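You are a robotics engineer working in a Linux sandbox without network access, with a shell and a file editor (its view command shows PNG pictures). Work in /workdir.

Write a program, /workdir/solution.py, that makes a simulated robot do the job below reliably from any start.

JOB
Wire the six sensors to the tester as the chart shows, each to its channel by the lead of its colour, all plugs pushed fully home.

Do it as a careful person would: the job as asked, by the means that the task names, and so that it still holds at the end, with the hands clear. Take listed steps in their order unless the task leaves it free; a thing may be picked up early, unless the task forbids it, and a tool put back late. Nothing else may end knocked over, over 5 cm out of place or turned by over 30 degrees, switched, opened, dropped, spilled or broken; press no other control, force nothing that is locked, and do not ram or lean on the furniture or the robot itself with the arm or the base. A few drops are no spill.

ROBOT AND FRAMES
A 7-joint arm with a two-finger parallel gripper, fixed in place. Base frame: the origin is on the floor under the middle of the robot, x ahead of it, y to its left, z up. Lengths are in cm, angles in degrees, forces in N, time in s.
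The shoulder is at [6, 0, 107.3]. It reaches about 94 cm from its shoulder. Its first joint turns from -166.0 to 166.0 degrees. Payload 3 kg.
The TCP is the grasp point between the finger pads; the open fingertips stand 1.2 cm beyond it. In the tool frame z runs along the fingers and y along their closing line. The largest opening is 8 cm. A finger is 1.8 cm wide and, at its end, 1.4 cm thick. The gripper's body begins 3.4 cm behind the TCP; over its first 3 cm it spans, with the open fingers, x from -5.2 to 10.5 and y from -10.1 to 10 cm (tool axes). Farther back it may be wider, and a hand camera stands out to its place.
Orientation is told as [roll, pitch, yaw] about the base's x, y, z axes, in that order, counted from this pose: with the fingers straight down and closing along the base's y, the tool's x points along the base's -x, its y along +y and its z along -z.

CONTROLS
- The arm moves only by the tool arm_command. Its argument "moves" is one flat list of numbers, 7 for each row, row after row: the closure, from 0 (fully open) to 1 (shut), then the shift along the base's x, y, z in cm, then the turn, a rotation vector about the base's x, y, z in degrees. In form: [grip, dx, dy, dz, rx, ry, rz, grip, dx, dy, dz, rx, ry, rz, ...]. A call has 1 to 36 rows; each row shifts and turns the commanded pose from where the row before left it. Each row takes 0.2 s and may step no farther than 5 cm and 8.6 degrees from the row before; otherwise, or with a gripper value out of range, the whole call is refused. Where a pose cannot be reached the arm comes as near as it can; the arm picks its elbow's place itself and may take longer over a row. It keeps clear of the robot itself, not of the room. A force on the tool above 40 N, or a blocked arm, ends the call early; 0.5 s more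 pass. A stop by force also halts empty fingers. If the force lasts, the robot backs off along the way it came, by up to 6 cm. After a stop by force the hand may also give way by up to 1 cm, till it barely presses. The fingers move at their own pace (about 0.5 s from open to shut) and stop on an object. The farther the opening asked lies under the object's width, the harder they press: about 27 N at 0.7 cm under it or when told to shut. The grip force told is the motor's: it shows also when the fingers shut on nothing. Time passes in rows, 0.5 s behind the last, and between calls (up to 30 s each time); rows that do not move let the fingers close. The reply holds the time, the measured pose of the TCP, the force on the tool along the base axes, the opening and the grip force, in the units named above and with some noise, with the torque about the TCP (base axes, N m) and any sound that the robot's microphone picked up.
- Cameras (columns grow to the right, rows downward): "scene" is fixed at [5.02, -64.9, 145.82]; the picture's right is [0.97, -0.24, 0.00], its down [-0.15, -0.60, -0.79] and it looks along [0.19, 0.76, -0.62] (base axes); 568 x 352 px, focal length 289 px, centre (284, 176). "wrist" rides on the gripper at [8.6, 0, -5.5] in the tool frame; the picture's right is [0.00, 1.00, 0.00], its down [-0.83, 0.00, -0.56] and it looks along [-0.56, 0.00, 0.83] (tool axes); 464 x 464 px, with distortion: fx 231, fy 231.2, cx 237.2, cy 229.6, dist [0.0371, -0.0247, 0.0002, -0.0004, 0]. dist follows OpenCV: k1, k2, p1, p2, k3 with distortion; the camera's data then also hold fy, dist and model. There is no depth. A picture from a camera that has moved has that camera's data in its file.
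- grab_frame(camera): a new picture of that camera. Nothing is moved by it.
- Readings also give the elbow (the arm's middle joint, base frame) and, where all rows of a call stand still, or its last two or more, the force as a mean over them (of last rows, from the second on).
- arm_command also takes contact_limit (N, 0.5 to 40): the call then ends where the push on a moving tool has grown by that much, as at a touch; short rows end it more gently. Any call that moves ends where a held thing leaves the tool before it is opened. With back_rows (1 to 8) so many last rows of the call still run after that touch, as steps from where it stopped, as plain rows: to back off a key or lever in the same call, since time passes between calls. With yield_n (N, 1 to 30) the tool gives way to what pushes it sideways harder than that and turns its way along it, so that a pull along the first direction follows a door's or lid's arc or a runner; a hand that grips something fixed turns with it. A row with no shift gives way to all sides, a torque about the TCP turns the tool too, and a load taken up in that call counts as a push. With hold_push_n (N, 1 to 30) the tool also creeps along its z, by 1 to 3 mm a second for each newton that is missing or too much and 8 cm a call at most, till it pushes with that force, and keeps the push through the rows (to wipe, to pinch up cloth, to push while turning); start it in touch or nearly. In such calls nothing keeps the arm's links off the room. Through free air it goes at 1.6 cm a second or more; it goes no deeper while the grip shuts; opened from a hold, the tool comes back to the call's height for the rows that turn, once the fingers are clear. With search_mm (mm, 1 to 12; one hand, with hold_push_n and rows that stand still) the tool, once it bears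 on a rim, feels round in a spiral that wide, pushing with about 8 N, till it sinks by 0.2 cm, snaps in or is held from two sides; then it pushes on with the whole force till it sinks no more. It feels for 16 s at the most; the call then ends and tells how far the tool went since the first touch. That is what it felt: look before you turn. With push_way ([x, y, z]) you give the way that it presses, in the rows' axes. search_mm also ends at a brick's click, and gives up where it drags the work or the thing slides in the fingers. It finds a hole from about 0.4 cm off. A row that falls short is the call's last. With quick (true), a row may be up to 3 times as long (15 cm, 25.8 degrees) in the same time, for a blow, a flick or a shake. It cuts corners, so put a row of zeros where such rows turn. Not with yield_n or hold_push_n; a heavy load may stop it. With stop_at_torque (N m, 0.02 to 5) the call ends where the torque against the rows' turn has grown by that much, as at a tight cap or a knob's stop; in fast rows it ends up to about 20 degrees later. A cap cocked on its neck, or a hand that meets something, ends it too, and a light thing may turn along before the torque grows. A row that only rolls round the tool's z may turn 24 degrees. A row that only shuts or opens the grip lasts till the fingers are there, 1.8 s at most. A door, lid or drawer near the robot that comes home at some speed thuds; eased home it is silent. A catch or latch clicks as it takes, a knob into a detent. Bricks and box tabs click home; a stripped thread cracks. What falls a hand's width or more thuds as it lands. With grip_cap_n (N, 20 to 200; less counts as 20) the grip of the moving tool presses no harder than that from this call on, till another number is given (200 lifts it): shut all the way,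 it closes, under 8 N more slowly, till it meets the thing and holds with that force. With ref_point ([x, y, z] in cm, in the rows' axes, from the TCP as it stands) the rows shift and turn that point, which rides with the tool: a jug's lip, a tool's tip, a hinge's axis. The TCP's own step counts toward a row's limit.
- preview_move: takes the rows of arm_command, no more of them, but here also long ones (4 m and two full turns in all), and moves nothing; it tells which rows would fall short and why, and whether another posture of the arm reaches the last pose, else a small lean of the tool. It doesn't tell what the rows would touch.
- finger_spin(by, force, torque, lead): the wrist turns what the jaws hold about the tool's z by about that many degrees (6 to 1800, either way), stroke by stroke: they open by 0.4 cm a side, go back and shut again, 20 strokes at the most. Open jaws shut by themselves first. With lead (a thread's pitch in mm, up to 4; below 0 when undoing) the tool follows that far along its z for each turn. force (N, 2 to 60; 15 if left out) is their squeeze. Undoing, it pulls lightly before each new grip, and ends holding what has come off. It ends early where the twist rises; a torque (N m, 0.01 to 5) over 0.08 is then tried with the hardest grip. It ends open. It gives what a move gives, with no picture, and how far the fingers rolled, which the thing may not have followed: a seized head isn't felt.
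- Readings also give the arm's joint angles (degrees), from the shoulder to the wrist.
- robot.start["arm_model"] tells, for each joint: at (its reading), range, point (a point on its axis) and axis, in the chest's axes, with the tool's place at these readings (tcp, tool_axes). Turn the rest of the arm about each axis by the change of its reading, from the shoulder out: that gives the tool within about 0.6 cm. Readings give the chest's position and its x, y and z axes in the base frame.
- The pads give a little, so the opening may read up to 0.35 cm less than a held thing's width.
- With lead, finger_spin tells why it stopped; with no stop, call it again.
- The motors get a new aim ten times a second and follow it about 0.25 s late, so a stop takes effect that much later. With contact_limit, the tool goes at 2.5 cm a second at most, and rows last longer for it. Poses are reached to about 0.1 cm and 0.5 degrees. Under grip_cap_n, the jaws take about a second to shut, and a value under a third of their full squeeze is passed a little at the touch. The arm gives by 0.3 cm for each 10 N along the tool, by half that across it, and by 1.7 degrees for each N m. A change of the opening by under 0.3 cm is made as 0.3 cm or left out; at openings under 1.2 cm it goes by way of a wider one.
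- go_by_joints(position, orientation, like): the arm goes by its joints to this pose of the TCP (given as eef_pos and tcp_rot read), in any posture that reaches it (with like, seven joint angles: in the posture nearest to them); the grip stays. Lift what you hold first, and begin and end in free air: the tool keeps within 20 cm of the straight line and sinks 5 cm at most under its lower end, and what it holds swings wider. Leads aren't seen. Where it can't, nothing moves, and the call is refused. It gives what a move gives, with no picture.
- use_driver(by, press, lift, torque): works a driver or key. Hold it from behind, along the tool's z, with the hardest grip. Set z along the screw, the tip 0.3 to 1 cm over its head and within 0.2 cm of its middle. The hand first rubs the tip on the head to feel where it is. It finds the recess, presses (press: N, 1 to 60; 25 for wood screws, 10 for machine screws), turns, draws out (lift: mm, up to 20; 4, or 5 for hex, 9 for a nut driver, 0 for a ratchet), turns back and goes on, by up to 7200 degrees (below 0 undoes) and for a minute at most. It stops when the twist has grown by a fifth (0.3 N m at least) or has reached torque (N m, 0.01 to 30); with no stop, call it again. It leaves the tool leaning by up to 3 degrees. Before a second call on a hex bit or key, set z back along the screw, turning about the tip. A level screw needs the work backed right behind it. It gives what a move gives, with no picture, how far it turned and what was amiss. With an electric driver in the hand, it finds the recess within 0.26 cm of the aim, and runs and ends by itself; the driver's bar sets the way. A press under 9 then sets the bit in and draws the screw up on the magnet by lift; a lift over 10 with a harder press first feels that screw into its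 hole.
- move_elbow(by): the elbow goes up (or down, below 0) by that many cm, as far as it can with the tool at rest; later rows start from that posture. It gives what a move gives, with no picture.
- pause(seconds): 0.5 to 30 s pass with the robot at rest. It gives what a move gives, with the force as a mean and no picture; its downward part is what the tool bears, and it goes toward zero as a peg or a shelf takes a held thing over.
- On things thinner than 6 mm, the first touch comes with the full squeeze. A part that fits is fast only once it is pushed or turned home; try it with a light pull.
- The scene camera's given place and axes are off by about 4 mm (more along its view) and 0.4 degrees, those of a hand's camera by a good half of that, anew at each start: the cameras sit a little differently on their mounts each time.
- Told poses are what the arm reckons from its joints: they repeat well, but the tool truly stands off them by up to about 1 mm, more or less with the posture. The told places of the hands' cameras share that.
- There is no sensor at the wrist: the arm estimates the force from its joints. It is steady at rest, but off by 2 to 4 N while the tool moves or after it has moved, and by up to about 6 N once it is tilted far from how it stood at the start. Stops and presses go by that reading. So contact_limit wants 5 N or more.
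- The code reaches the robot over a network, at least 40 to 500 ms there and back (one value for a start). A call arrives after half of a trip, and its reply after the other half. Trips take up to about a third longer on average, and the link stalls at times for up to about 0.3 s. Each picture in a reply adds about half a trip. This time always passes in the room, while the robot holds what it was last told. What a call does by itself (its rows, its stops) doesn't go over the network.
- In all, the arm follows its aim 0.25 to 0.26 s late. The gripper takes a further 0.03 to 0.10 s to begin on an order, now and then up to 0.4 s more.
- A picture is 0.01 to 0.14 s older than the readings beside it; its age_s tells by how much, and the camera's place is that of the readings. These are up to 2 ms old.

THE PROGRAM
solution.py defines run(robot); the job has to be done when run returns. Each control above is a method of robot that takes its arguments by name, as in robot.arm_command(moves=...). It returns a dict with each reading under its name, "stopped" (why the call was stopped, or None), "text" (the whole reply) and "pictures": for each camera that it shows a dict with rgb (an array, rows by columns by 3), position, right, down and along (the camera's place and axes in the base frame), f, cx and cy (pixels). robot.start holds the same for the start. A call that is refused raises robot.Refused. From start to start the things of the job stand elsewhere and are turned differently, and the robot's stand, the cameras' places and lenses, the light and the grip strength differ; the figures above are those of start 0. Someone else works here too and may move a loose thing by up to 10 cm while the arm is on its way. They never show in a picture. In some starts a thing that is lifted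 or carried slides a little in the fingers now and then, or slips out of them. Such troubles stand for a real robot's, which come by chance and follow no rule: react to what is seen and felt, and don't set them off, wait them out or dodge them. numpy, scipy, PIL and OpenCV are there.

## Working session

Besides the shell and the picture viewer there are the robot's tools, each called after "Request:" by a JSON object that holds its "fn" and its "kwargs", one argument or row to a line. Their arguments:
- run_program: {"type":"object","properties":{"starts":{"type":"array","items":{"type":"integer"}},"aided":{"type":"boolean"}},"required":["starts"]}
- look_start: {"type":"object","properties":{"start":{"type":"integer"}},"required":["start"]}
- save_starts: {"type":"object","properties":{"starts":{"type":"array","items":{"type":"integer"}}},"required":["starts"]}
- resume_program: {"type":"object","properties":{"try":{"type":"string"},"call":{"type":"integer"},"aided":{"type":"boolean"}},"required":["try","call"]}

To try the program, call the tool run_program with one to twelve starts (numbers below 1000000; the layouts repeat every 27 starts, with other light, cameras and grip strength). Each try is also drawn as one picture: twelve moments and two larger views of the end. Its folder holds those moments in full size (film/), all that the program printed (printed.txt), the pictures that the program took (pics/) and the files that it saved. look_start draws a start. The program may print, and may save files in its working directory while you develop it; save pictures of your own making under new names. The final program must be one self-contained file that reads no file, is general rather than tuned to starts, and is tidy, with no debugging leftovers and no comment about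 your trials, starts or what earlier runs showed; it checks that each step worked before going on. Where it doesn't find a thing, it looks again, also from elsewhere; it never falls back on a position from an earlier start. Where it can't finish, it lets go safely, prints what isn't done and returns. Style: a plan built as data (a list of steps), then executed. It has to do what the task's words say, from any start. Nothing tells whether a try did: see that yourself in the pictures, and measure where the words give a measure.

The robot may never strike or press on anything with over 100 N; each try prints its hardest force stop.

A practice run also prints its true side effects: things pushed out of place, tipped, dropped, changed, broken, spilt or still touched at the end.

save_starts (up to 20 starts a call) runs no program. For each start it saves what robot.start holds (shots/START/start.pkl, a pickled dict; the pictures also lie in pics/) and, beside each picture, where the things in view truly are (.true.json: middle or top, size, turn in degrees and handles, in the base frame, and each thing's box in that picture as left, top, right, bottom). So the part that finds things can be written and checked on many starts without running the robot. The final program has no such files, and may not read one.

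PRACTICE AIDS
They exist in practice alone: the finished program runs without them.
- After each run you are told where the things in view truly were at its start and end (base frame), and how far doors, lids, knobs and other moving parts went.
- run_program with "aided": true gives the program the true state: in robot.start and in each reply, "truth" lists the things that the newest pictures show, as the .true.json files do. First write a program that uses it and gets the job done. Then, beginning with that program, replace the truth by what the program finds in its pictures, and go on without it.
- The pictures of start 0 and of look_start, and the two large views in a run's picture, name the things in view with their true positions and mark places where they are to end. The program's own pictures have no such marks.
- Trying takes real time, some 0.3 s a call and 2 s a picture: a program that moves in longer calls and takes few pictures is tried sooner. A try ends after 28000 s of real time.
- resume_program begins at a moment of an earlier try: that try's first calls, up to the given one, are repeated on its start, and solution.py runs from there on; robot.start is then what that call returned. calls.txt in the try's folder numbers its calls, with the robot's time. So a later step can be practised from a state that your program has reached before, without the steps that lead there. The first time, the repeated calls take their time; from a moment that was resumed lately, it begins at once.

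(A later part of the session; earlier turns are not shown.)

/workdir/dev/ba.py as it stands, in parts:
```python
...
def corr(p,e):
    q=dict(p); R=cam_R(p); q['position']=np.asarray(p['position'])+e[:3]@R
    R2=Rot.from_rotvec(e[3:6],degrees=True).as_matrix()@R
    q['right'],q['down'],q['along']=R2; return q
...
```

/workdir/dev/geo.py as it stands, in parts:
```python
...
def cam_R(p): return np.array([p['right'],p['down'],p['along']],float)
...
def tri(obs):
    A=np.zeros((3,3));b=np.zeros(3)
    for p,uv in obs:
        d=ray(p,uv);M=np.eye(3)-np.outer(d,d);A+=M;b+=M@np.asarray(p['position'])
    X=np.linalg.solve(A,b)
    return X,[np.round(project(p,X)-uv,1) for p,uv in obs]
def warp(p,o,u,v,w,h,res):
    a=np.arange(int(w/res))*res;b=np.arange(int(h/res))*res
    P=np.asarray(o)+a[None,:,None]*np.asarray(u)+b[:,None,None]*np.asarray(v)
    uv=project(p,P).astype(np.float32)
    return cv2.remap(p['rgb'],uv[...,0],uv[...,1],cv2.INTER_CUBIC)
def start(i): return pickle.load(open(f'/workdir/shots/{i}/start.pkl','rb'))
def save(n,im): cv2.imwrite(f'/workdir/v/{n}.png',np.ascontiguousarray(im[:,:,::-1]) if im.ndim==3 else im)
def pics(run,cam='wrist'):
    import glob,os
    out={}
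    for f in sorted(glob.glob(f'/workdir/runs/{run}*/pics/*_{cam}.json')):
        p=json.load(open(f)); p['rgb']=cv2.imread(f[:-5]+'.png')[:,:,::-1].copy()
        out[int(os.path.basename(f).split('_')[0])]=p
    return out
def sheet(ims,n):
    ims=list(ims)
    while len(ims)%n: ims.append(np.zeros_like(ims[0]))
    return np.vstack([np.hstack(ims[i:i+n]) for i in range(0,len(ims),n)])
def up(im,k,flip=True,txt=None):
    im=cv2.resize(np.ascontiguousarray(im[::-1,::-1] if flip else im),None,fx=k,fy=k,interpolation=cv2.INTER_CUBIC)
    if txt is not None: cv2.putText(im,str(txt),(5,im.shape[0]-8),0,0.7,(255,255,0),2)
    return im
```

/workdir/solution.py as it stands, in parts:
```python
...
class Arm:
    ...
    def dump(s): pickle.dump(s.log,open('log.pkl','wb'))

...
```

```bash
cd /workdir; dev/pp | sed 's/ *$//'; cd dev;  python3 -c "
from geo import *
P=pics('006'); print(list(P))
K=list(P); K=K[6:11]+K[12:13]+K[-4:]
save('a',sheet([up(P[k]['rgb'],1,txt=k) for k in K],4))
"
```

```text
m0 want [55. 18. 95.] | 2.2 ; [55.02, 17.97, 94.97] ; [0.0, 0.0, 0.0] ; F[2.42, 0.78, -1.28] ; gap: 8.0 ; gf: 0.0
above want [64.24 17.25 81.54] | 4.3 ; [64.3, 17.25, 81.6] ; [-0.1, -20.1, -28.9] ; F[0.77, 1.11, -1.08] ; gap: 3.04 ; gf: 0.1
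down want [64.24 17.25 75.54] | 6.2 ; [64.25, 17.24, 75.49] ; [0.0, -20.1, -28.9] ; F[0.79, 0.65, -0.01] ; gap: 3.04 ; gf: 0.0
close want [64.24 17.25 75.54] | 8.4 ; [64.25, 17.24, 75.5] ; [0.0, -20.1, -28.9] ; F[0.88, 0.38, 0.18] ; gap: 1.31 ; gf: 26.9
lift want [64.24 17.25 81.54] | 10.3 ; [64.25, 17.24, 81.52] ; [-0.1, -20.1, -28.9] ; F[-0.01, 0.12, -1.05] ; gap: 1.31 ; gf: 26.7
[([64.5, 17.1, 80.7], -119.0, 90), ([61.0, 11.0, 74.7], -119.0, 90)]
pre0 want [66.45 37.75 81.97] | 12.7 ; [66.45, 37.74, 81.99] ; [0.3, -19.9, -0.1] ; F[0.29, -0.22, -0.81] ; gap: 1.31 ; gf: 27.4
pre want [71.25 37.75 78.97] | 14.2 ; [71.27, 37.7, 79.01] ; [0.2, -19.9, -0.1] ; F[1.31, 1.68, 1.13] ; gap: 1.31 ; gf: 27.0
[([71.5, 37.7, 78.2], -91.0, 90), ([61.3, 11.2, 74.7], -151.0, 90)]
in want [71.85 37.75 78.97] | 15.9 ; [71.84, 37.71, 79.01] ; [0.3, -19.9, -0.2] ; F[-1.23, -0.43, 1.14] ; gap: 1.31 ; gf: 27.4
in want [72.05 37.75 78.97] | 17.2 ; [71.91, 37.81, 78.99] ; [0.2, -19.8, -0.1] ; F[-3.55, 0.3, 0.82] ; gap: 1.31 ; gf: 26.7
in want [72.25 37.75 78.97] | 18.5 ; [71.99, 37.85, 79.01] ; [0.3, -19.8, 0.0] ; F[-4.73, 0.11, 1.93] ; gap: 1.31 ; gf: 27.1
in want [72.45 37.75 78.97] | 19.8 ; [72.2, 37.91, 79.01] ; [0.3, -19.7, 0.0] ; F[-6.78, 0.78, 0.09] ; gap: 1.31 ; gf: 27.4
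in want [72.65 37.75 78.97] | 21.1 ; [72.26, 37.92, 79.0] ; [0.3, -19.7, 0.0] ; F[-8.47, -1.19, 0.99] ; gap: 1.31 ; gf: 26.9
in want [72.85 37.75 78.97] | 22.4 ; [72.46, 37.89, 79.02] ; [0.2, -19.7, 0.0] ; F[-10.46, -0.19, 2.43] ; gap: 1.31 ; gf: 26.8
in want [73.05 37.75 78.97] | 23.8 ; [72.65, 37.9, 79.01] ; [0.2, -19.6, 0.0] ; F[-9.79, -0.61, 2.96] ; gap: 1.31 ; gf: 27.5 ; heard: snap
in want [73.25 37.75 78.97] | 25.1 ; [72.73, 37.9, 79.01] ; [0.1, -19.6, 0.1] ; F[-13.2, -3.17, 2.68] ; gap: 1.31 ; gf: 27.1
in want [73.45 37.75 78.97] | 26.5 ; [72.74, 37.9, 79.01] ; [0.1, -19.5, 0.1] ; F[-20.86, -4.75, 4.39] ; gap: 1.31 ; gf: 27.4
in want [73.65 37.75 78.97] | 27.8 ; [72.76, 37.9, 79.0] ; [0.0, -19.1, 0.1] ; F[-26.96, -6.73, 6.26] ; gap: 1.31 ; gf: 26.8
[([73.0, 37.9, 78.2], -90.0, 90), ([61.3, 11.3, 74.7], -154.0, 90)]
relax want [72.66 37.9  79.  ] | 29.4 ; [72.74, 37.89, 78.98] ; [0.3, -19.8, 0.0] ; F[3.02, 0.47, -0.39] ; gap: 1.31 ; gf: 26.3
open want [72.66 37.9  79.  ] | 30.9 ; [72.7, 37.8, 79.07] ; [0.3, -19.8, 0.0] ; F[1.46, 0.79, -1.19] ; gap: 3.01 ; gf: 0.1
[([73.0, 37.9, 78.2], -90.0, 91), ([61.3, 11.3, 74.7], -154.0, 90)]
up want [71.66 37.9  85.  ] | 32.8 ; [71.64, 37.87, 85.02] ; [0.0, -20.0, 0.1] ; F[-0.52, 0.4, -0.88] ; gap: 3.01 ; gf: 0.0
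[([73.0, 37.9, 78.2], -90.0, 91), ([61.3, 11.3, 74.7], -154.0, 90)]
up want [75.66 37.9  89.  ] | 35.0 ; [74.93, 37.71, 88.46] ; [0.1, 6.3, 0.2] ; wrist_force: [0.9, 0.0, -0.5] ; gap: 3.01 ; gf: 0.1 ; out of reach, approached as far as the arm can: row 4 (row 4: the arm is stretched; short by 0.9 cm and 4.0 degrees)
[([73.0, 37.9, 78.2], -90.0, 91), ([61.3, 11.3, 74.7], -154.0, 90)]
m0 want [55. 18. 95.] | 38.3 ; [54.34, 17.85, 94.54] ; [0.1, -3.7, 0.1] ; F[0.57, 0.39, -0.46] ; gap: 3.01 ; gf: 0.0
[([73.0, 37.9, 78.2], -90.0, 91), ([61.3, 11.3, 74.7], -154.0, 90)]
above want [61.17 11.57 81.54] | 41.5 ; [60.54, 11.51, 81.04] ; [0.1, -23.6, -64.1] ; F[0.37, -0.41, 0.04] ; gap: 3.01 ; gf: 0.1
down want [61.17 11.57 75.54] | 43.4 ; [60.57, 11.54, 75.47] ; [0.0, -23.6, -64.1] ; F[-1.85, -1.38, 11.04] ; gap: 3.06 ; gf: 1.9
close want [61.17 11.57 75.54] | 45.4 ; [60.49, 11.52, 75.48] ; [0.0, -23.5, -64.1] ; F[-1.78, 0.3, 11.28] ; gap: 1.31 ; gf: 27.2
lift want [61.17 11.57 81.54] | 47.2 ; [60.51, 11.5, 81.03] ; [0.0, -23.6, -64.1] ; F[1.26, 0.41, -0.52] ; gap: 1.31 ; gf: 27.0
[([73.0, 37.9, 78.2], -90.0, 91), ([60.7, 11.0, 80.3], -154.0, 90)]
pre0 want [66.45 15.85 82.26] | 50.2 ; [65.82, 15.81, 81.76] ; [-0.1, -23.5, -0.1] ; F[1.7, 0.31, -1.06] ; gap: 1.31 ; gf: 26.9
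pre want [71.25 15.85 79.26] | 51.8 ; [70.63, 15.78, 78.74] ; [0.1, -23.8, -0.3] ; F[0.97, 0.12, -1.24] ; gap: 1.31 ; gf: 27.3
[([73.0, 37.9, 78.2], -90.0, 91), ([71.1, 15.8, 78.0], -91.0, 90)]
search want [71.25 15.85 79.26] | 58.9 ; [72.5, 15.86, 78.82] ; [-0.6, -22.3, -0.2] ; F[-8.16, -0.66, 1.68] ; gap: 1.31 ; gf: 27.0 ; the tool went since the first touch: [0.92, 0.03, 0.07] ; heard: snap ; stopped in row 5: it sank and bears again, or is held from two sides; the commanded pose is now the measured one | stopped stopped in row 5: it sank and bears again, or is held from two sides; the commanded pose is now the measured one
[([73.0, 37.9, 78.2], -90.0, 91), ([72.9, 15.8, 78.1], -91.0, 93)]
open want [72.5  15.86 78.82] | 60.7 ; [72.5, 15.86, 78.82] ; [-0.6, -22.4, -0.2] ; F[0.0, 0.75, -1.95] ; gap: 3.01 ; gf: 0.0
[([73.0, 37.9, 78.2], -90.0, 91), ([72.9, 15.8, 78.1], -91.0, 93)]
up want [71.5  15.86 84.82] | 62.6 ; [71.48, 15.81, 84.74] ; [-0.6, -22.4, -0.2] ; F[0.98, 0.49, -0.21] ; gap: 3.01 ; gf: 0.0
[([73.0, 37.9, 78.2], -90.0, 91), ([72.9, 15.8, 78.1], -91.0, 93)]
up want [75.5  15.86 88.82] | 64.8 ; [75.57, 15.89, 88.75] ; [-0.5, 7.5, -0.1] ; F[1.26, 0.5, -0.46] ; gap: 3.01 ; gf: 0.1
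[([73.0, 37.9, 78.2], -90.0, 91), ([72.9, 15.8, 78.1], -91.0, 93)]
m0 want [62. 25. 92.] | 67.0 ; [62.01, 25.02, 92.0] ; [-0.7, -2.2, -0.4] ; F[0.63, 0.63, -0.81] ; gap: 3.01 ; gf: 0.1
[([73.0, 37.9, 78.2], -90.0, 91), ([72.9, 15.8, 78.1], -91.0, 93)]




[0, 3, 6, 8, 10, 14, 27, 31, 33, 36, 38, 41, 43, 45, 48, 51, 54, 56, 58, 61, 63]
```

View /workdir/v/a.png

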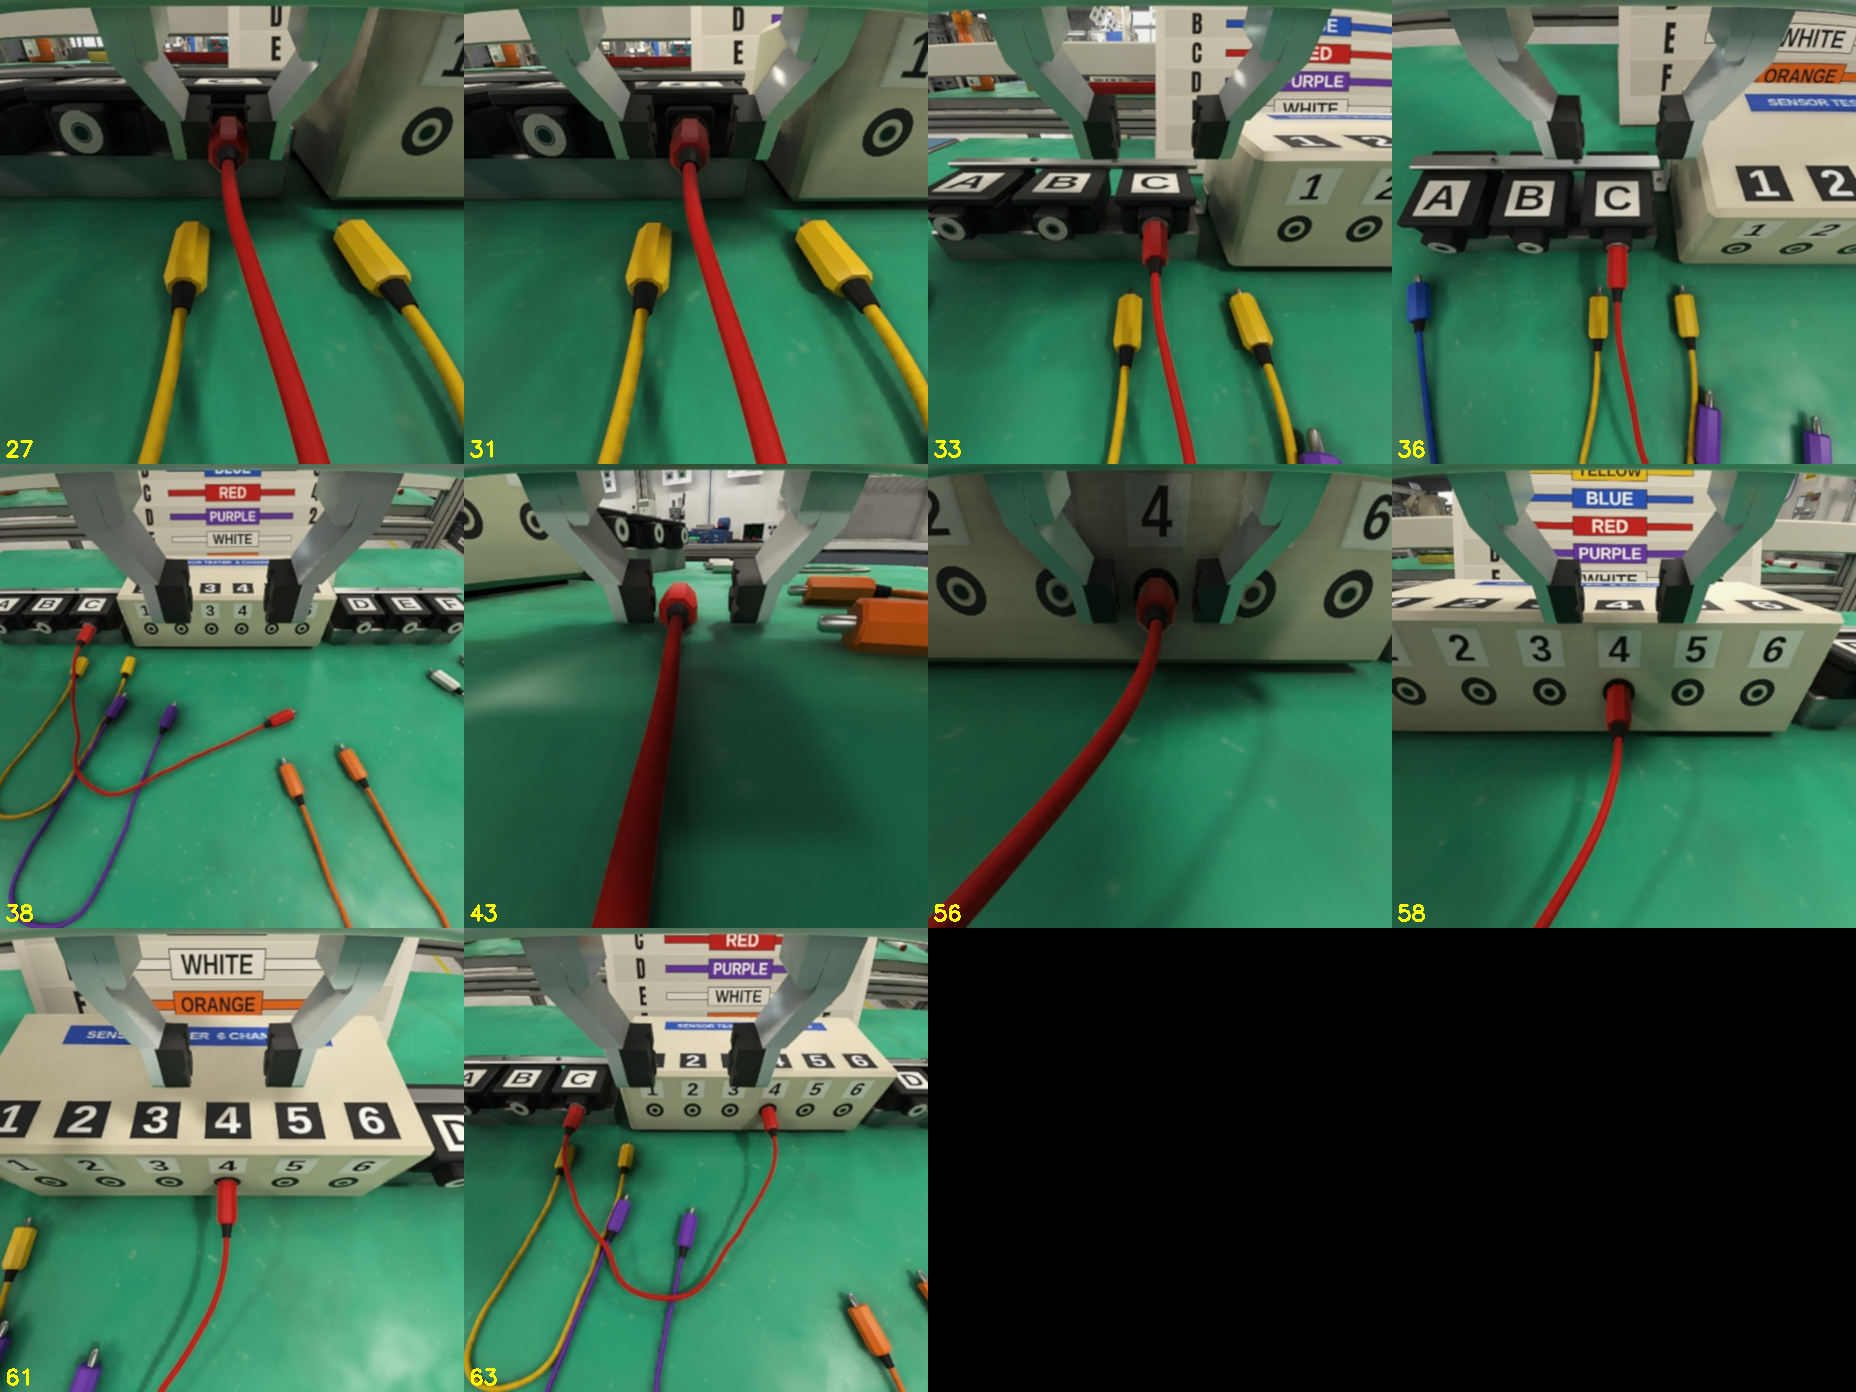

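```bash
cd /workdir/dev; python3 -c "
from ba import *
e=np.load('cal0.npz')['e']
P={k:corr(p,e) for k,p in pics('004').items()}; Q={k:corr(p,e) for k,p in pics('006').items()}
def U(x,y):
    x%=928;y%=928
    return np.array([463-((x+.5)/2-.5),463-((y+.5)/2-.5)])
O=np.array([74.45,17.85,74])
for n,o in dict(tl=[(4,220,53),(27,1198,1126)],tr=[(4,712,57),(27,1585,1125)],t_fl=[(4,122,410),(27,1187,1468)],Y=[(4,469,143),(27,1393,1198),(7,1510,36)],W=[(4,469,312),(27,1393,1329)],d1=[(4,643,144),(27,1529,1198),(11,318,967)],d5=[(27,1525,1359),(11,323,1216),(14,1248,1101)],A=[(4,286,143),(27,1252,1199),(17,608,43)],F=[(27,1258,1360),(17,609,283)],top1=[(4,215,387),(27,1237,1446)],top6=[(4,697,388),(27,1530,1447)],labE=[(11,468,1272),(14,1393,1257)],rail=[(11,543,1236),(14,1456,1206)]).items():
    X,r=tri([(P[a],U(x,y)) for a,x,y in o]); print(n,(X-O).round(2),np.abs(r).max())
def grid(im,res,u0,v0,du,dv,st=2):
    for i in range(0,im.shape[1],int(round(st/res))): cv2.line(im,(i,0),(i,12),(255,0,0),1); cv2.putText(im,'%g'%round(u0+du*i*res,2),(i,24),0,0.4,(255,0,0),1)
    for i in range(0,im.shape[0],int(round(st/res))): cv2.line(im,(0,i),(12,i),(255,0,0),1); cv2.putText(im,'%g'%round(v0+dv*i*res,2),(14,i+4),0,0.4,(255,0,0),1)
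    return im
a=grid(warp(P[2],O+[16,20,8.8],[0,-1,0],[-1,0,0],40,20,0.05),0.05,20,16,-1,-1)
b=grid(warp(Q[36],O+[9,36,5.55],[0,-1,0],[-1,0,0],24,12,0.03),0.03,36,9,-1,-1,1.5)
# finger rear plane, tool frame
L=pickle.load(open('../runs/004_start0/log.pkl','rb'))
R0=np.diag([-1.,1,-1])
ims=[]
for tag in ('m0','m8'):
    i=[t for t,r in L].index(tag); rep=L[i][1]; p=corr(L[i+1][1]['pictures']['wrist'],e)
    R=Rot.from_euler('xyz',rep['tcp_rot'],degrees=True).as_matrix()@R0; T=np.array(rep['eef_pos'])
    print(tag,(p['position']-T)@R, cam_R(p)@R)
    ims.append(grid(warp(p,T+R@[0.9,8,-3.5],-R[:,1],R[:,2],16,5.5,0.01),0.01,8,-3.5,-1,1,0.5))
save('a',np.vstack([np.hstack([a,b]),ims[1]]))
"
```

```text
tl [34.05 20.06 26.47] 0.1
tr [ 34.71 -22.    26.34] 0.3
t_fl [ 0.21 14.2   8.59] 0.0
Y [30.72 -1.12 19.98] 0.3
W [23.46 -1.2   7.58] 0.3
d1 [ 30.69 -16.11  19.89] 0.3
d5 [ 21.85 -16.34   4.6 ] 0.6
A [30.33 14.46 19.94] 0.2
F [21.32 14.29  4.67] 0.4
top1 [ 2.25 11.07  8.87] 0.1
top6 [  2.09 -11.09   8.95] 0.2
labE [  3.54 -26.51   5.77] 0.1
rail [  6.64 -29.79   6.42] 0.0
m0 [ 8.28375674 -0.08217889 -4.80191191] [[ 4.92129127e-05  9.99999236e-01 -1.66870767e-03]
 [-8.28574008e-01 -9.55609710e-04 -5.59872360e-01]
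 [-5.59872638e-01  1.43703440e-03  8.28572324e-01]]
m8 [ 8.25255003 -0.06559034 -4.80238698] [[ 1.57707441e-03  9.99969104e-01 -3.21332924e-04]
 [-8.28626470e-01  1.15267608e-03 -5.59762265e-01]
 [-5.59786631e-01  1.12182213e-03  8.28618682e-01]]
```

View /workdir/v/a.png

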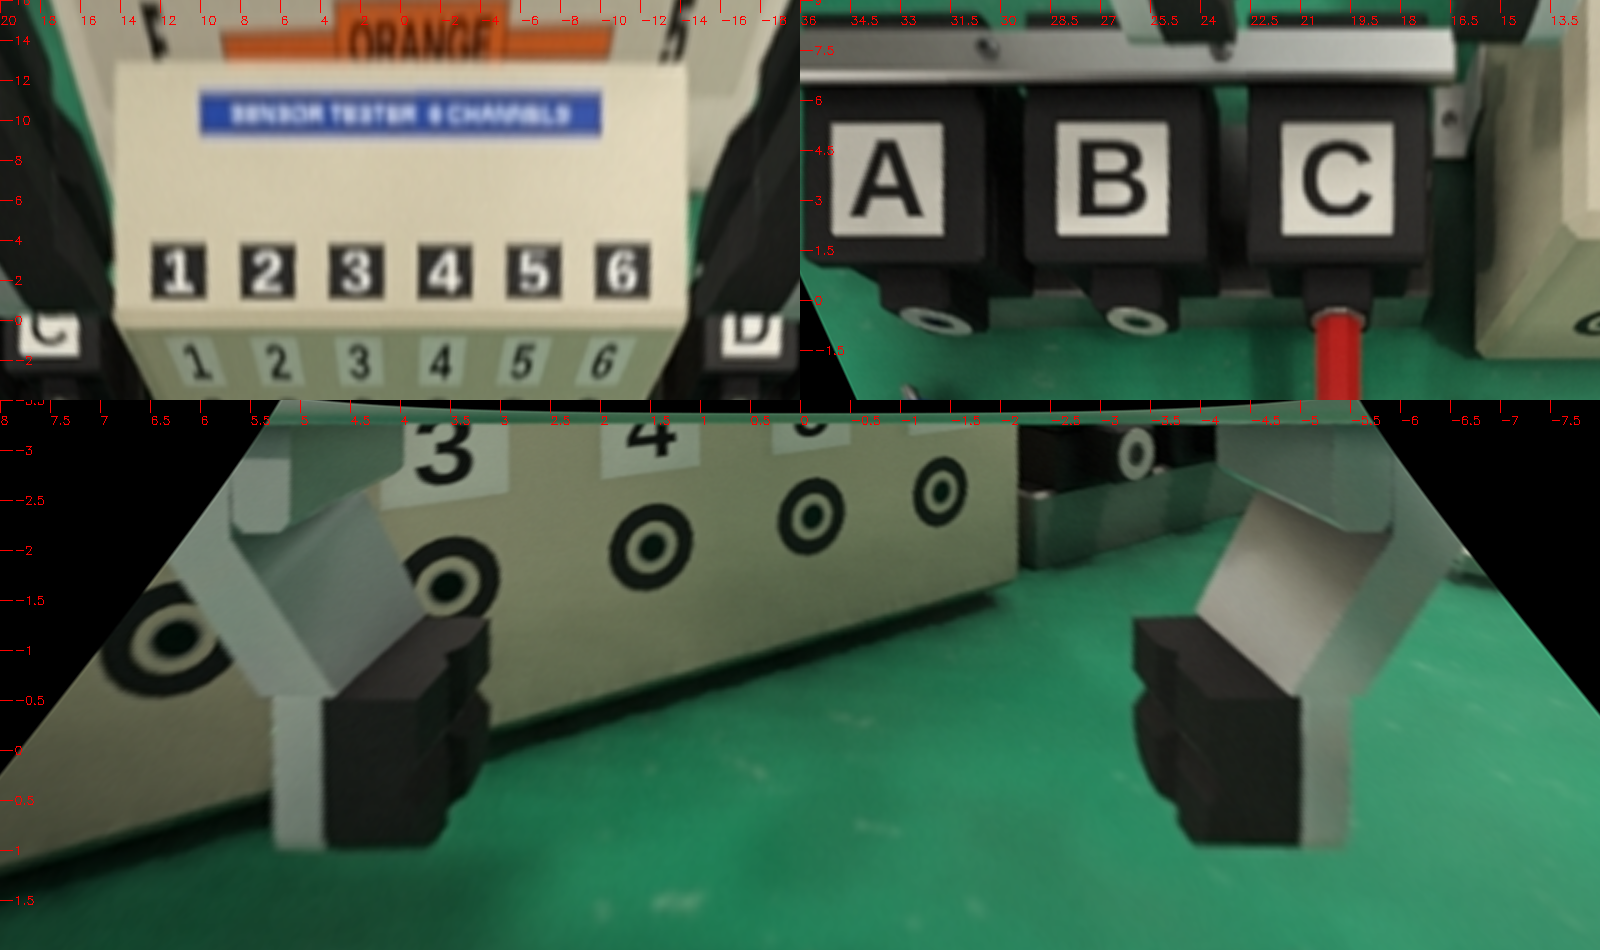

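```bash
mkdir -p /workdir/src; cd /workdir/src; cat > 10_head.py <<'EOF'
"""Wire six sensors to a tester as its chart shows.

Lengths are in cm, angles in degrees, forces in N.  The rig frame has its origin on
the bench under the middle of the row of sockets, x into the sockets, y to the left
and z up.  A plug's frame has its origin in the plug's middle and x along its pin.
"""
import itertools

import cv2
import numpy as np
from scipy import ndimage, optimize
from scipy.spatial.transform import Rotation

UP = np.array([0.0, 0.0, 1.0])

# The robot.
SHOULDER = np.array([6.0, 0.0, 107.3])
ARM_LENGTH, WRIST_OFFSET, HAND_LENGTH = 71.9, 8.8, 20.7
FINGERS_DOWN = np.diag([-1.0, 1.0, -1.0])
FULL_GAP = 8.0

# The tester and the sensors.
SOCKET_Y = np.array([33.1, 26.5, 19.9, 11.0, 6.6, 2.2, -2.2, -6.6, -11.0, -19.9, -26.5, -33.1])
ON_TESTER = np.abs(SOCKET_Y) < 15
SOCKET_HEIGHT = 4.12
TESTER_TOP, TESTER_HALF_WIDTH = 8.8, 14.3
SENSOR_TOP, RAIL_HALF_WIDTH = 5.7, 36.6
EOF
cat > 20_geom.py <<'EOF'


class Unfinished(Exception):
    """The job cannot be taken any further."""


# ---------------------------------------------------------------- geometry

def turn(axis, angle):
    return Rotation.from_euler(axis, angle, degrees=True).as_matrix()


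def heading(yaw):
    return np.array([np.cos(np.radians(yaw)), np.sin(np.radians(yaw)), 0.0])


def bearing(vector):
    return np.degrees(np.arctan2(vector[1], vector[0]))


def wrap(angle):
    return (angle + 180.0) % 360.0 - 180.0


def tool_axes(yaw, lean, roll=0.0):
    """Tool axes facing `yaw`, the fingers leaning that way, rolled about that way."""
    return turn('z', yaw) @ turn('x', roll) @ turn('y', -lean) @ FINGERS_DOWN


def grid(rows, columns):
    """Points rows[i] + columns[j] as an array of rows by columns by 3."""
    return np.asarray(rows)[:, None, :] + np.asarray(columns)[None, :, :]


def steps(low, high, step):
    return np.linspace(low, high, int(round(abs(high - low) / step)) + 1)


class Pose:
    """A position and three axes (the columns of a rotation matrix)."""

    def __init__(self, position, axes):
        self.position = np.array(position, float)
        self.axes = np.array(axes, float)

    def __call__(self, points):
        return np.asarray(points, float) @ self.axes.T + self.position

    def __matmul__(self, other):
        return Pose(self(other.position), self.axes @ other.axes)

    def local(self, points):
        return (np.asarray(points, float) - self.position) @ self.axes

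    def inverse(self):
        return Pose(-self.position @ self.axes, self.axes.T)

    def shifted(self, shift):
        return Pose(self.position + shift, self.axes)

    @property
    def yaw(self):
        return bearing(self.axes[:, 0])


def small_pose(numbers):
    """The pose given by a shift and a rotation vector."""
    return Pose(numbers[:3], Rotation.from_rotvec(numbers[3:6], degrees=True).as_matrix())


def level_pose(numbers):
    """The pose given by a position and a yaw."""
    return Pose(numbers[:3], turn('z', numbers[3]))


def reach_margin(tool):
    """How much farther the arm could stretch with the tool at this pose."""
    x, y, z = tool.local(SHOULDER) + [0.0, 0.0, HAND_LENGTH]
    return ARM_LENGTH - np.hypot(np.hypot(x, y) - WRIST_OFFSET, z)


class View:
    """A picture with its lens and the pose of its camera."""

    def __init__(self, picture, camera):
        self.picture = picture
        self.rgb = picture['rgb']
        self.camera = camera

    def seen_from(self, camera):
        return View(self.picture, camera)

    def project(self, points):
        lens = self.picture
        local = self.camera.local(points)
        depth = np.maximum(local[..., 2], 1e-3)
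        x, y = local[..., 0] / depth, local[..., 1] / depth
        k1, k2, p1, p2, k3 = lens.get('dist', np.zeros(5))
        r2 = np.minimum(x * x + y * y, 2.2)
        gain = 1 + r2 * (k1 + r2 * (k2 + r2 * k3))
        u = x * gain + 2 * p1 * x * y + p2 * (r2 + 2 * x * x)
        v = y * gain + 2 * p2 * x * y + p1 * (r2 + 2 * y * y)
        return np.stack([lens['f'] * u + lens['cx'],
                         lens.get('fy', lens['f']) * v + lens['cy']], -1)

    def holds(self, points, border=2):
        pixels = self.project(points)
        size = np.array(self.rgb.shape[1::-1])
        return np.all((pixels >= border) & (pixels <= size - 1 - border), axis=-1)

    def sample(self, points, image=None):
        """The image's values at a grid of points in the room."""
        image = self.rgb if image is None else image
        pixels = np.clip(self.project(points), -9, 9999).astype(np.float32)
        return cv2.remap(image, pixels[..., 0], pixels[..., 1], cv2.INTER_LINEAR)

    def grey(self):
        return self.rgb.astype(np.float32).mean(axis=2)


def likeness(a, b):
    """Normalised correlation of two arrays."""
    a, b = a - a.mean(), b - b.mean()
    return float((a * b).sum() / (np.sqrt((a * a).sum() * (b * b).sum()) + 1e-6))


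def climb(score, start, sizes, rounds=300):
    """The numbers near `start` with the best score, and that score."""
    simplex = np.vstack([np.zeros(len(start)), np.eye(len(start))])
    found = optimize.minimize(lambda x: -score(start + x * sizes), simplex[0], method='Nelder-Mead',
                              options=dict(initial_simplex=simplex, xatol=0.02, fatol=1e-4, maxfev=rounds))
    return start + found.x * sizes, -found.fun
EOF
cat > 30_arm.py <<'EOF'


# ---------------------------------------------------------------- the arm

def given_camera(picture):
    axes = np.array([picture['right'], picture['down'], picture['along']], float).T
    return Pose(picture['position'], Rotation.from_matrix(axes).as_matrix())


class Arm:
    """Moves the tool to poses in the base frame and takes calibrated wrist pictures."""

    def __init__(self, robot):
        self.robot = robot
        self.reading = robot.start
        self.aim = self.pose
        self.gap = FULL_GAP
        self.heard = ''
        self.given_mount = self.pose.inverse() @ given_camera(robot.start['pictures']['wrist'])
        self.camera_fix = small_pose(np.zeros(6))

    @property
    def pose(self):
        axes = Rotation.from_euler('xyz', self.reading['tcp_rot'], degrees=True).as_matrix()
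        return Pose(self.reading['eef_pos'], axes @ FINGERS_DOWN)

    @property
    def force(self):
        return np.array(self.reading.get('mean force', self.reading['wrist_force']), float)

    @property
    def mount(self):
        """The camera's pose in the tool frame."""
        return self.given_mount @ self.camera_fix

    def look(self):
        picture = self.robot.grab_frame(camera='wrist')['pictures']['wrist']
        return View(picture, given_camera(picture) @ self.camera_fix)

    def rows(self, start, end, stride):
        shift = end.position - start.position
        spin = Rotation.from_matrix(end.axes @ start.axes.T).as_rotvec(degrees=True)
        count = int(np.ceil(max(np.linalg.norm(shift) / stride, np.linalg.norm(spin) / 8.0, 1e-6)))
        return [[1 - self.gap / FULL_GAP, *(shift / count), *(spin / count)]] * count

    def command(self, rows, **options):
        """Run rows; False if they were cut short."""
        for first in range(0, len(rows), 36):
            moves = [float(value) for row in rows[first:first + 36] for value in row]
            self.reading = self.robot.arm_command(moves=moves, **options)
            self.heard += str(self.reading.get('heard', ''))
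            if self.reading['stopped'] or 'out of reach' in self.reading['text']:
                self.aim = self.pose
                return False
        return True

    def go(self, *path, gap=None, stride=4.0, **options):
        """Pass through the poses and come to rest; False if the arm did not get there."""
        self.gap = self.gap if gap is None else gap
        rows = []
        for pose in path:
            rows += self.rows(self.aim, pose, stride)
            self.aim = pose
        return self.command(rows + self.rows(self.aim, self.aim, stride) * 2, **options)
EOF
cat > 40_rig.py <<'EOF'


# ---------------------------------------------------------------- tester and sensors

def lid_pattern(step):
    """Points on the tester's lid in the rig frame, and how light each one is."""
    points = grid(np.outer(steps(0.4, 12.4, step), [1, 0, 0]), np.outer(steps(-14, 14, step), [0, 1, 0]))
    x, y = points[..., 0], points[..., 1]
    off_label = np.abs(y[..., None] - SOCKET_Y[ON_TESTER]).min(axis=-1)
    labels = np.clip((1.4 - np.maximum(np.abs(x - 2.4), off_label)) / step + 0.5, 0, 1)
    strip = np.clip(np.minimum(1.1 - np.abs(x - 10.4), 10 - np.abs(y)) / step + 0.5, 0, 1)
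    light = cv2.GaussianBlur((1 - 0.7 * labels - 0.6 * strip).astype(np.float32), (0, 0), 0.25 / step)
    return points + TESTER_TOP * UP, light


def fit_rig(views, rig):
    """Refine the rig's pose on the pattern of the tester's lid; also tells how well it fits."""
    points, light = lid_pattern(0.2)
    reds = [cv2.GaussianBlur(view.rgb[..., 0].astype(np.float32), (0, 0), 0.8) for view in views]

    def score(numbers):
        lid = level_pose(numbers)(points)
        return np.mean([likeness(view.sample(lid, red), light) for view, red in zip(views, reds)])

    numbers = np.r_[rig.position, rig.yaw]
    for _ in range(2):
        numbers, fit = climb(score, numbers, np.array([0.6, 0.6, 0.6, 2.0]))
    return level_pose(numbers), fit


def search_rig(view, facing):
    """The best match for the tester's lid at any bench height, and how well it fits."""
    step = 0.4
    points, light = lid_pattern(step)
    red = view.rgb[..., 0].astype(np.float32)
    middle = SHOULDER + 68 * heading(facing)
    span = steps(-52, 52, step)
    centre = (len(span) - 1) / 2
    matches = []
    for height in SHOULDER[2] + steps(-36, -12, 2.0):
        plan = view.sample(grid(np.outer(span, [1, 0, 0]), np.outer(span, [0, 1, 0]))
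                           + [middle[0], middle[1], height], red)
        for yaw in facing + steps(-70, 70, 5.0):
            turned = cv2.warpAffine(plan, cv2.getRotationMatrix2D((centre, centre), -yaw, 1), plan.shape)
            _, fit, _, (column, row) = cv2.minMaxLoc(cv2.matchTemplate(turned, light, cv2.TM_CCOEFF_NORMED))
            corner = turn('z', yaw) @ ([span[row], span[column], 0] - points[0, 0])
            matches.append((fit, level_pose([*(corner + [middle[0], middle[1], height]), yaw])))
    matches.sort(key=lambda match: -match[0])
    return max((fit_rig([view], rig) for _, rig in matches[:4]), key=lambda found: found[1])


def find_ring(view, rig, centre, on_tester, span):
    """The pixel of the socket ring near `centre`, or None if none shows there."""
    step = 0.05
    across = steps(-1.25, 1.25, step)
    radius = np.hypot(*np.meshgrid(across, across))
    if on_tester:
        pattern = (radius > 1.03) | ((radius < 0.63) & (radius > 0.33))
    else:
        pattern = (radius > 0.4) & (radius < 0.92)
    pattern = cv2.GaussianBlur(pattern.astype(np.float32), (0, 0), 1.4)
    wide = steps(-1.25 - span, 1.25 + span, step)
    points = centre + grid(np.outer(wide, UP), np.outer(wide, rig.axes[:, 1]))
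    sight = centre - view.camera.position
    if not view.holds(centre, 14) or sight @ rig.axes[:, 0] < 0.5 * np.linalg.norm(sight):
        return None
    fits = cv2.matchTemplate(view.sample(points, view.grey()), pattern, cv2.TM_CCOEFF_NORMED)
    row, column = np.unravel_index(fits.argmax(), fits.shape)
    if fits[row, column] < 0.8 or not 0 < min(row, column) <= max(row, column) < len(fits) - 1:
        return None
    offset = [step * (index + 0.5 * (a - c) / (a - 2 * b + c)) - span
              for index, (a, b, c) in ((row, fits[row - 1:row + 2, column]),
                                       (column, fits[row, column - 1:column + 2]))]
    return view.project(centre + offset[0] * UP + offset[1] * rig.axes[:, 1])


def nominal_sockets():
    return np.outer(SOCKET_Y, [0, 1, 0]) + SOCKET_HEIGHT * UP
EOF
cat > ../dev/t_survey.py <<'EOF'

import pickle
def run(robot):
    arm=Arm(robot); D={'mount':(arm.given_mount.position,arm.given_mount.axes),'views':[]}
    def look(tag):
        v=arm.look(); D['views'].append((tag,v.picture,arm.pose.position,arm.pose.axes)); return v
    try:
        for facing in (35,0,70):
            arm.go(Pose(SHOULDER+38*heading(facing)+5*UP,tool_axes(facing,12)))
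            rig,fit=search_rig(look('search'),facing)
            print(facing,rig.position.round(1),round(rig.yaw,1),round(fit,2),file=open('o.txt','a'))
            if fit>0.75: break
        else: return
        def at(x,y,z,yaw,lean): return rig@Pose([x,y,z],tool_axes(yaw,lean))
        arm.go(at(-16,0,28,0,15)); v=look('lid')
        rig,fit=fit_rig([v],rig); print(rig.position.round(1),round(rig.yaw,1),round(fit,2),file=open('o.txt','a'))
        D['rig']=(rig.position,rig.yaw)
        for tag,p in [('chart',(-4,0,33,0,30)),('cal',(-12,-4,15,30,0)),('cal',(-9,-23,11,0,20)),('cal',(-9,0,11,0,20)),('cal',(-12,4,15,-30,0)),('cal',(-10,23,11,0,20)),
                      ('over',(-17,26,24,0,-5)),('over',(-14,0,24,0,-10)),('over',(-14,-26,24,0,-10))]:
            ok=arm.go(at(*p)); look(tag)
            if not ok: print(p,arm.reading['text'][-150:],reach_margin(at(*p)),file=open('o.txt','a'))
        arm.go(at(-20,0,24,0,0),gap=3.0); look('g3'); D['g3']=arm.reading['finger_gap']
        arm.go(at(-20,0,24,0,0),gap=0); look('g0')
    finally:
        pickle.dump(D,open('D.pkl','wb'))
EOF
cat [1-4]*.py ../dev/t_survey.py > ../solution.py; cd ../dev; cat > tst.py <<'EOF'
import glob
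exec(''.join(open(f).read() for f in sorted(glob.glob('/workdir/src/[1-8]*.py'))))
import geo, pickle, json, time
from geo import save, up, sheet
EOF
python3 -c "
from tst import *
for k in (2,27,29):
    p=geo.pics('004')[k]; t=time.time()
    rig,fit=search_rig(View(p,given_camera(p)),35); print(rig.position,rig.yaw,fit,time.time()-t)
p=geo.pics('004')[21];rig,fit=search_rig(View(p,given_camera(p)),35); print(rig.position,rig.yaw,fit,time.time()-t)
for i in (3,8,9):
  p=geo.start(i)['pictures']['wrist'];rig,fit=search_rig(View(p,given_camera(p)),35); print(rig.position,rig.yaw,fit)
"
```

```text
[62.12728342 76.59799268 51.95307359] 12.267720197199457 0.20779763162136078 0.6998817920684814
[66.17056489 66.64727403 62.5       ] 80.0 0.0 0.6164693832397461
[82.42730883 72.68342488 80.79422684] 20.063065079673574 0.21114008128643036 0.6857547760009766
[93.65164881 44.28350099 62.5       ] 35.0 0.0 1.3986821174621582
[80.65280075 73.79285131 62.5       ] 45.00000000000001 0.0
[104.31164643  59.51580163  80.5       ] -9.999999999999996 0.0
[106.85903185  43.51906877  78.5       ] -35.0 0.0
```

```bash
cd /workdir/src; python3 - <<'EOF'
s=open('40_rig.py').read()
s=s.replace("""    matches = []
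    for height""","""    grain = np.random.default_rng(0).normal(0, 4, (len(span), len(span))).astype(np.float32)
    matches = []
    for height""")
s=s.replace("cv2.matchTemplate(turned, light, cv2.TM_CCOEFF_NORMED))\n            corner","cv2.matchTemplate(turned + grain, light,\n                                                                       cv2.TM_CCOEFF_NORMED))\n            corner")
open('40_rig.py','w').write(s)
EOF
cat [1-4]*.py ../dev/t_survey.py > ../solution.py; cd ../dev; python3 -c "
from tst import *
for k in (2,27,29):
    p=geo.pics('004')[k]; t=time.time()
    rig,fit=search_rig(View(p,given_camera(p)),35); print(rig.position,rig.yaw,fit,time.time()-t)
p=geo.pics('004')[21];rig,fit=search_rig(View(p,given_camera(p)),35); print(rig.position,rig.yaw,fit,time.time()-t)
for i in (0,1,2,3,8,9):
  p=geo.start(i)['pictures']['wrist'];rig,fit=search_rig(View(p,given_camera(p)),35); print(rig.position,rig.yaw,fit)
"
```

```text
[74.06296126 17.68522162 74.80703683] 0.018119490421148632 0.906670331954956 0.836247444152832
[73.89517424 17.69401583 74.59934724] -0.04872037585339069 0.8918507695198059 0.7703220844268799
[73.88552736 17.68715511 74.62255252] -0.11478611878599262 0.9190679788589478 0.7854716777801514
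[63.54525358 -7.5436372  69.55004933] 29.937388581309072 0.5353906154632568 1.692223072052002
[75.52386308 21.91169141 74.09381106] -1.6572031313953322 0.6142778992652893
[75.53116451 13.3160424  73.60860809] 0.1585826492119974 0.7014360427856445
[98.46114872 -1.16194663 70.96739612] 96.98914823648298 0.5769737362861633
[98.16883019 21.43059295 63.19531717] -44.381350675093664 0.5116822719573975
[48.111969   50.73937393 73.52425594] 44.49584924124451 0.7765162587165833
[58.06221194 55.99808229 68.12643946] 46.56972681374536 0.5200638175010681
```

```bash
cd /workdir/src; sed -i 's/fit>0.75/fit>0.82/' ../dev/t_survey.py; cat [1-4]*.py ../dev/t_survey.py > ../solution.py
```

```text
(no output)
```

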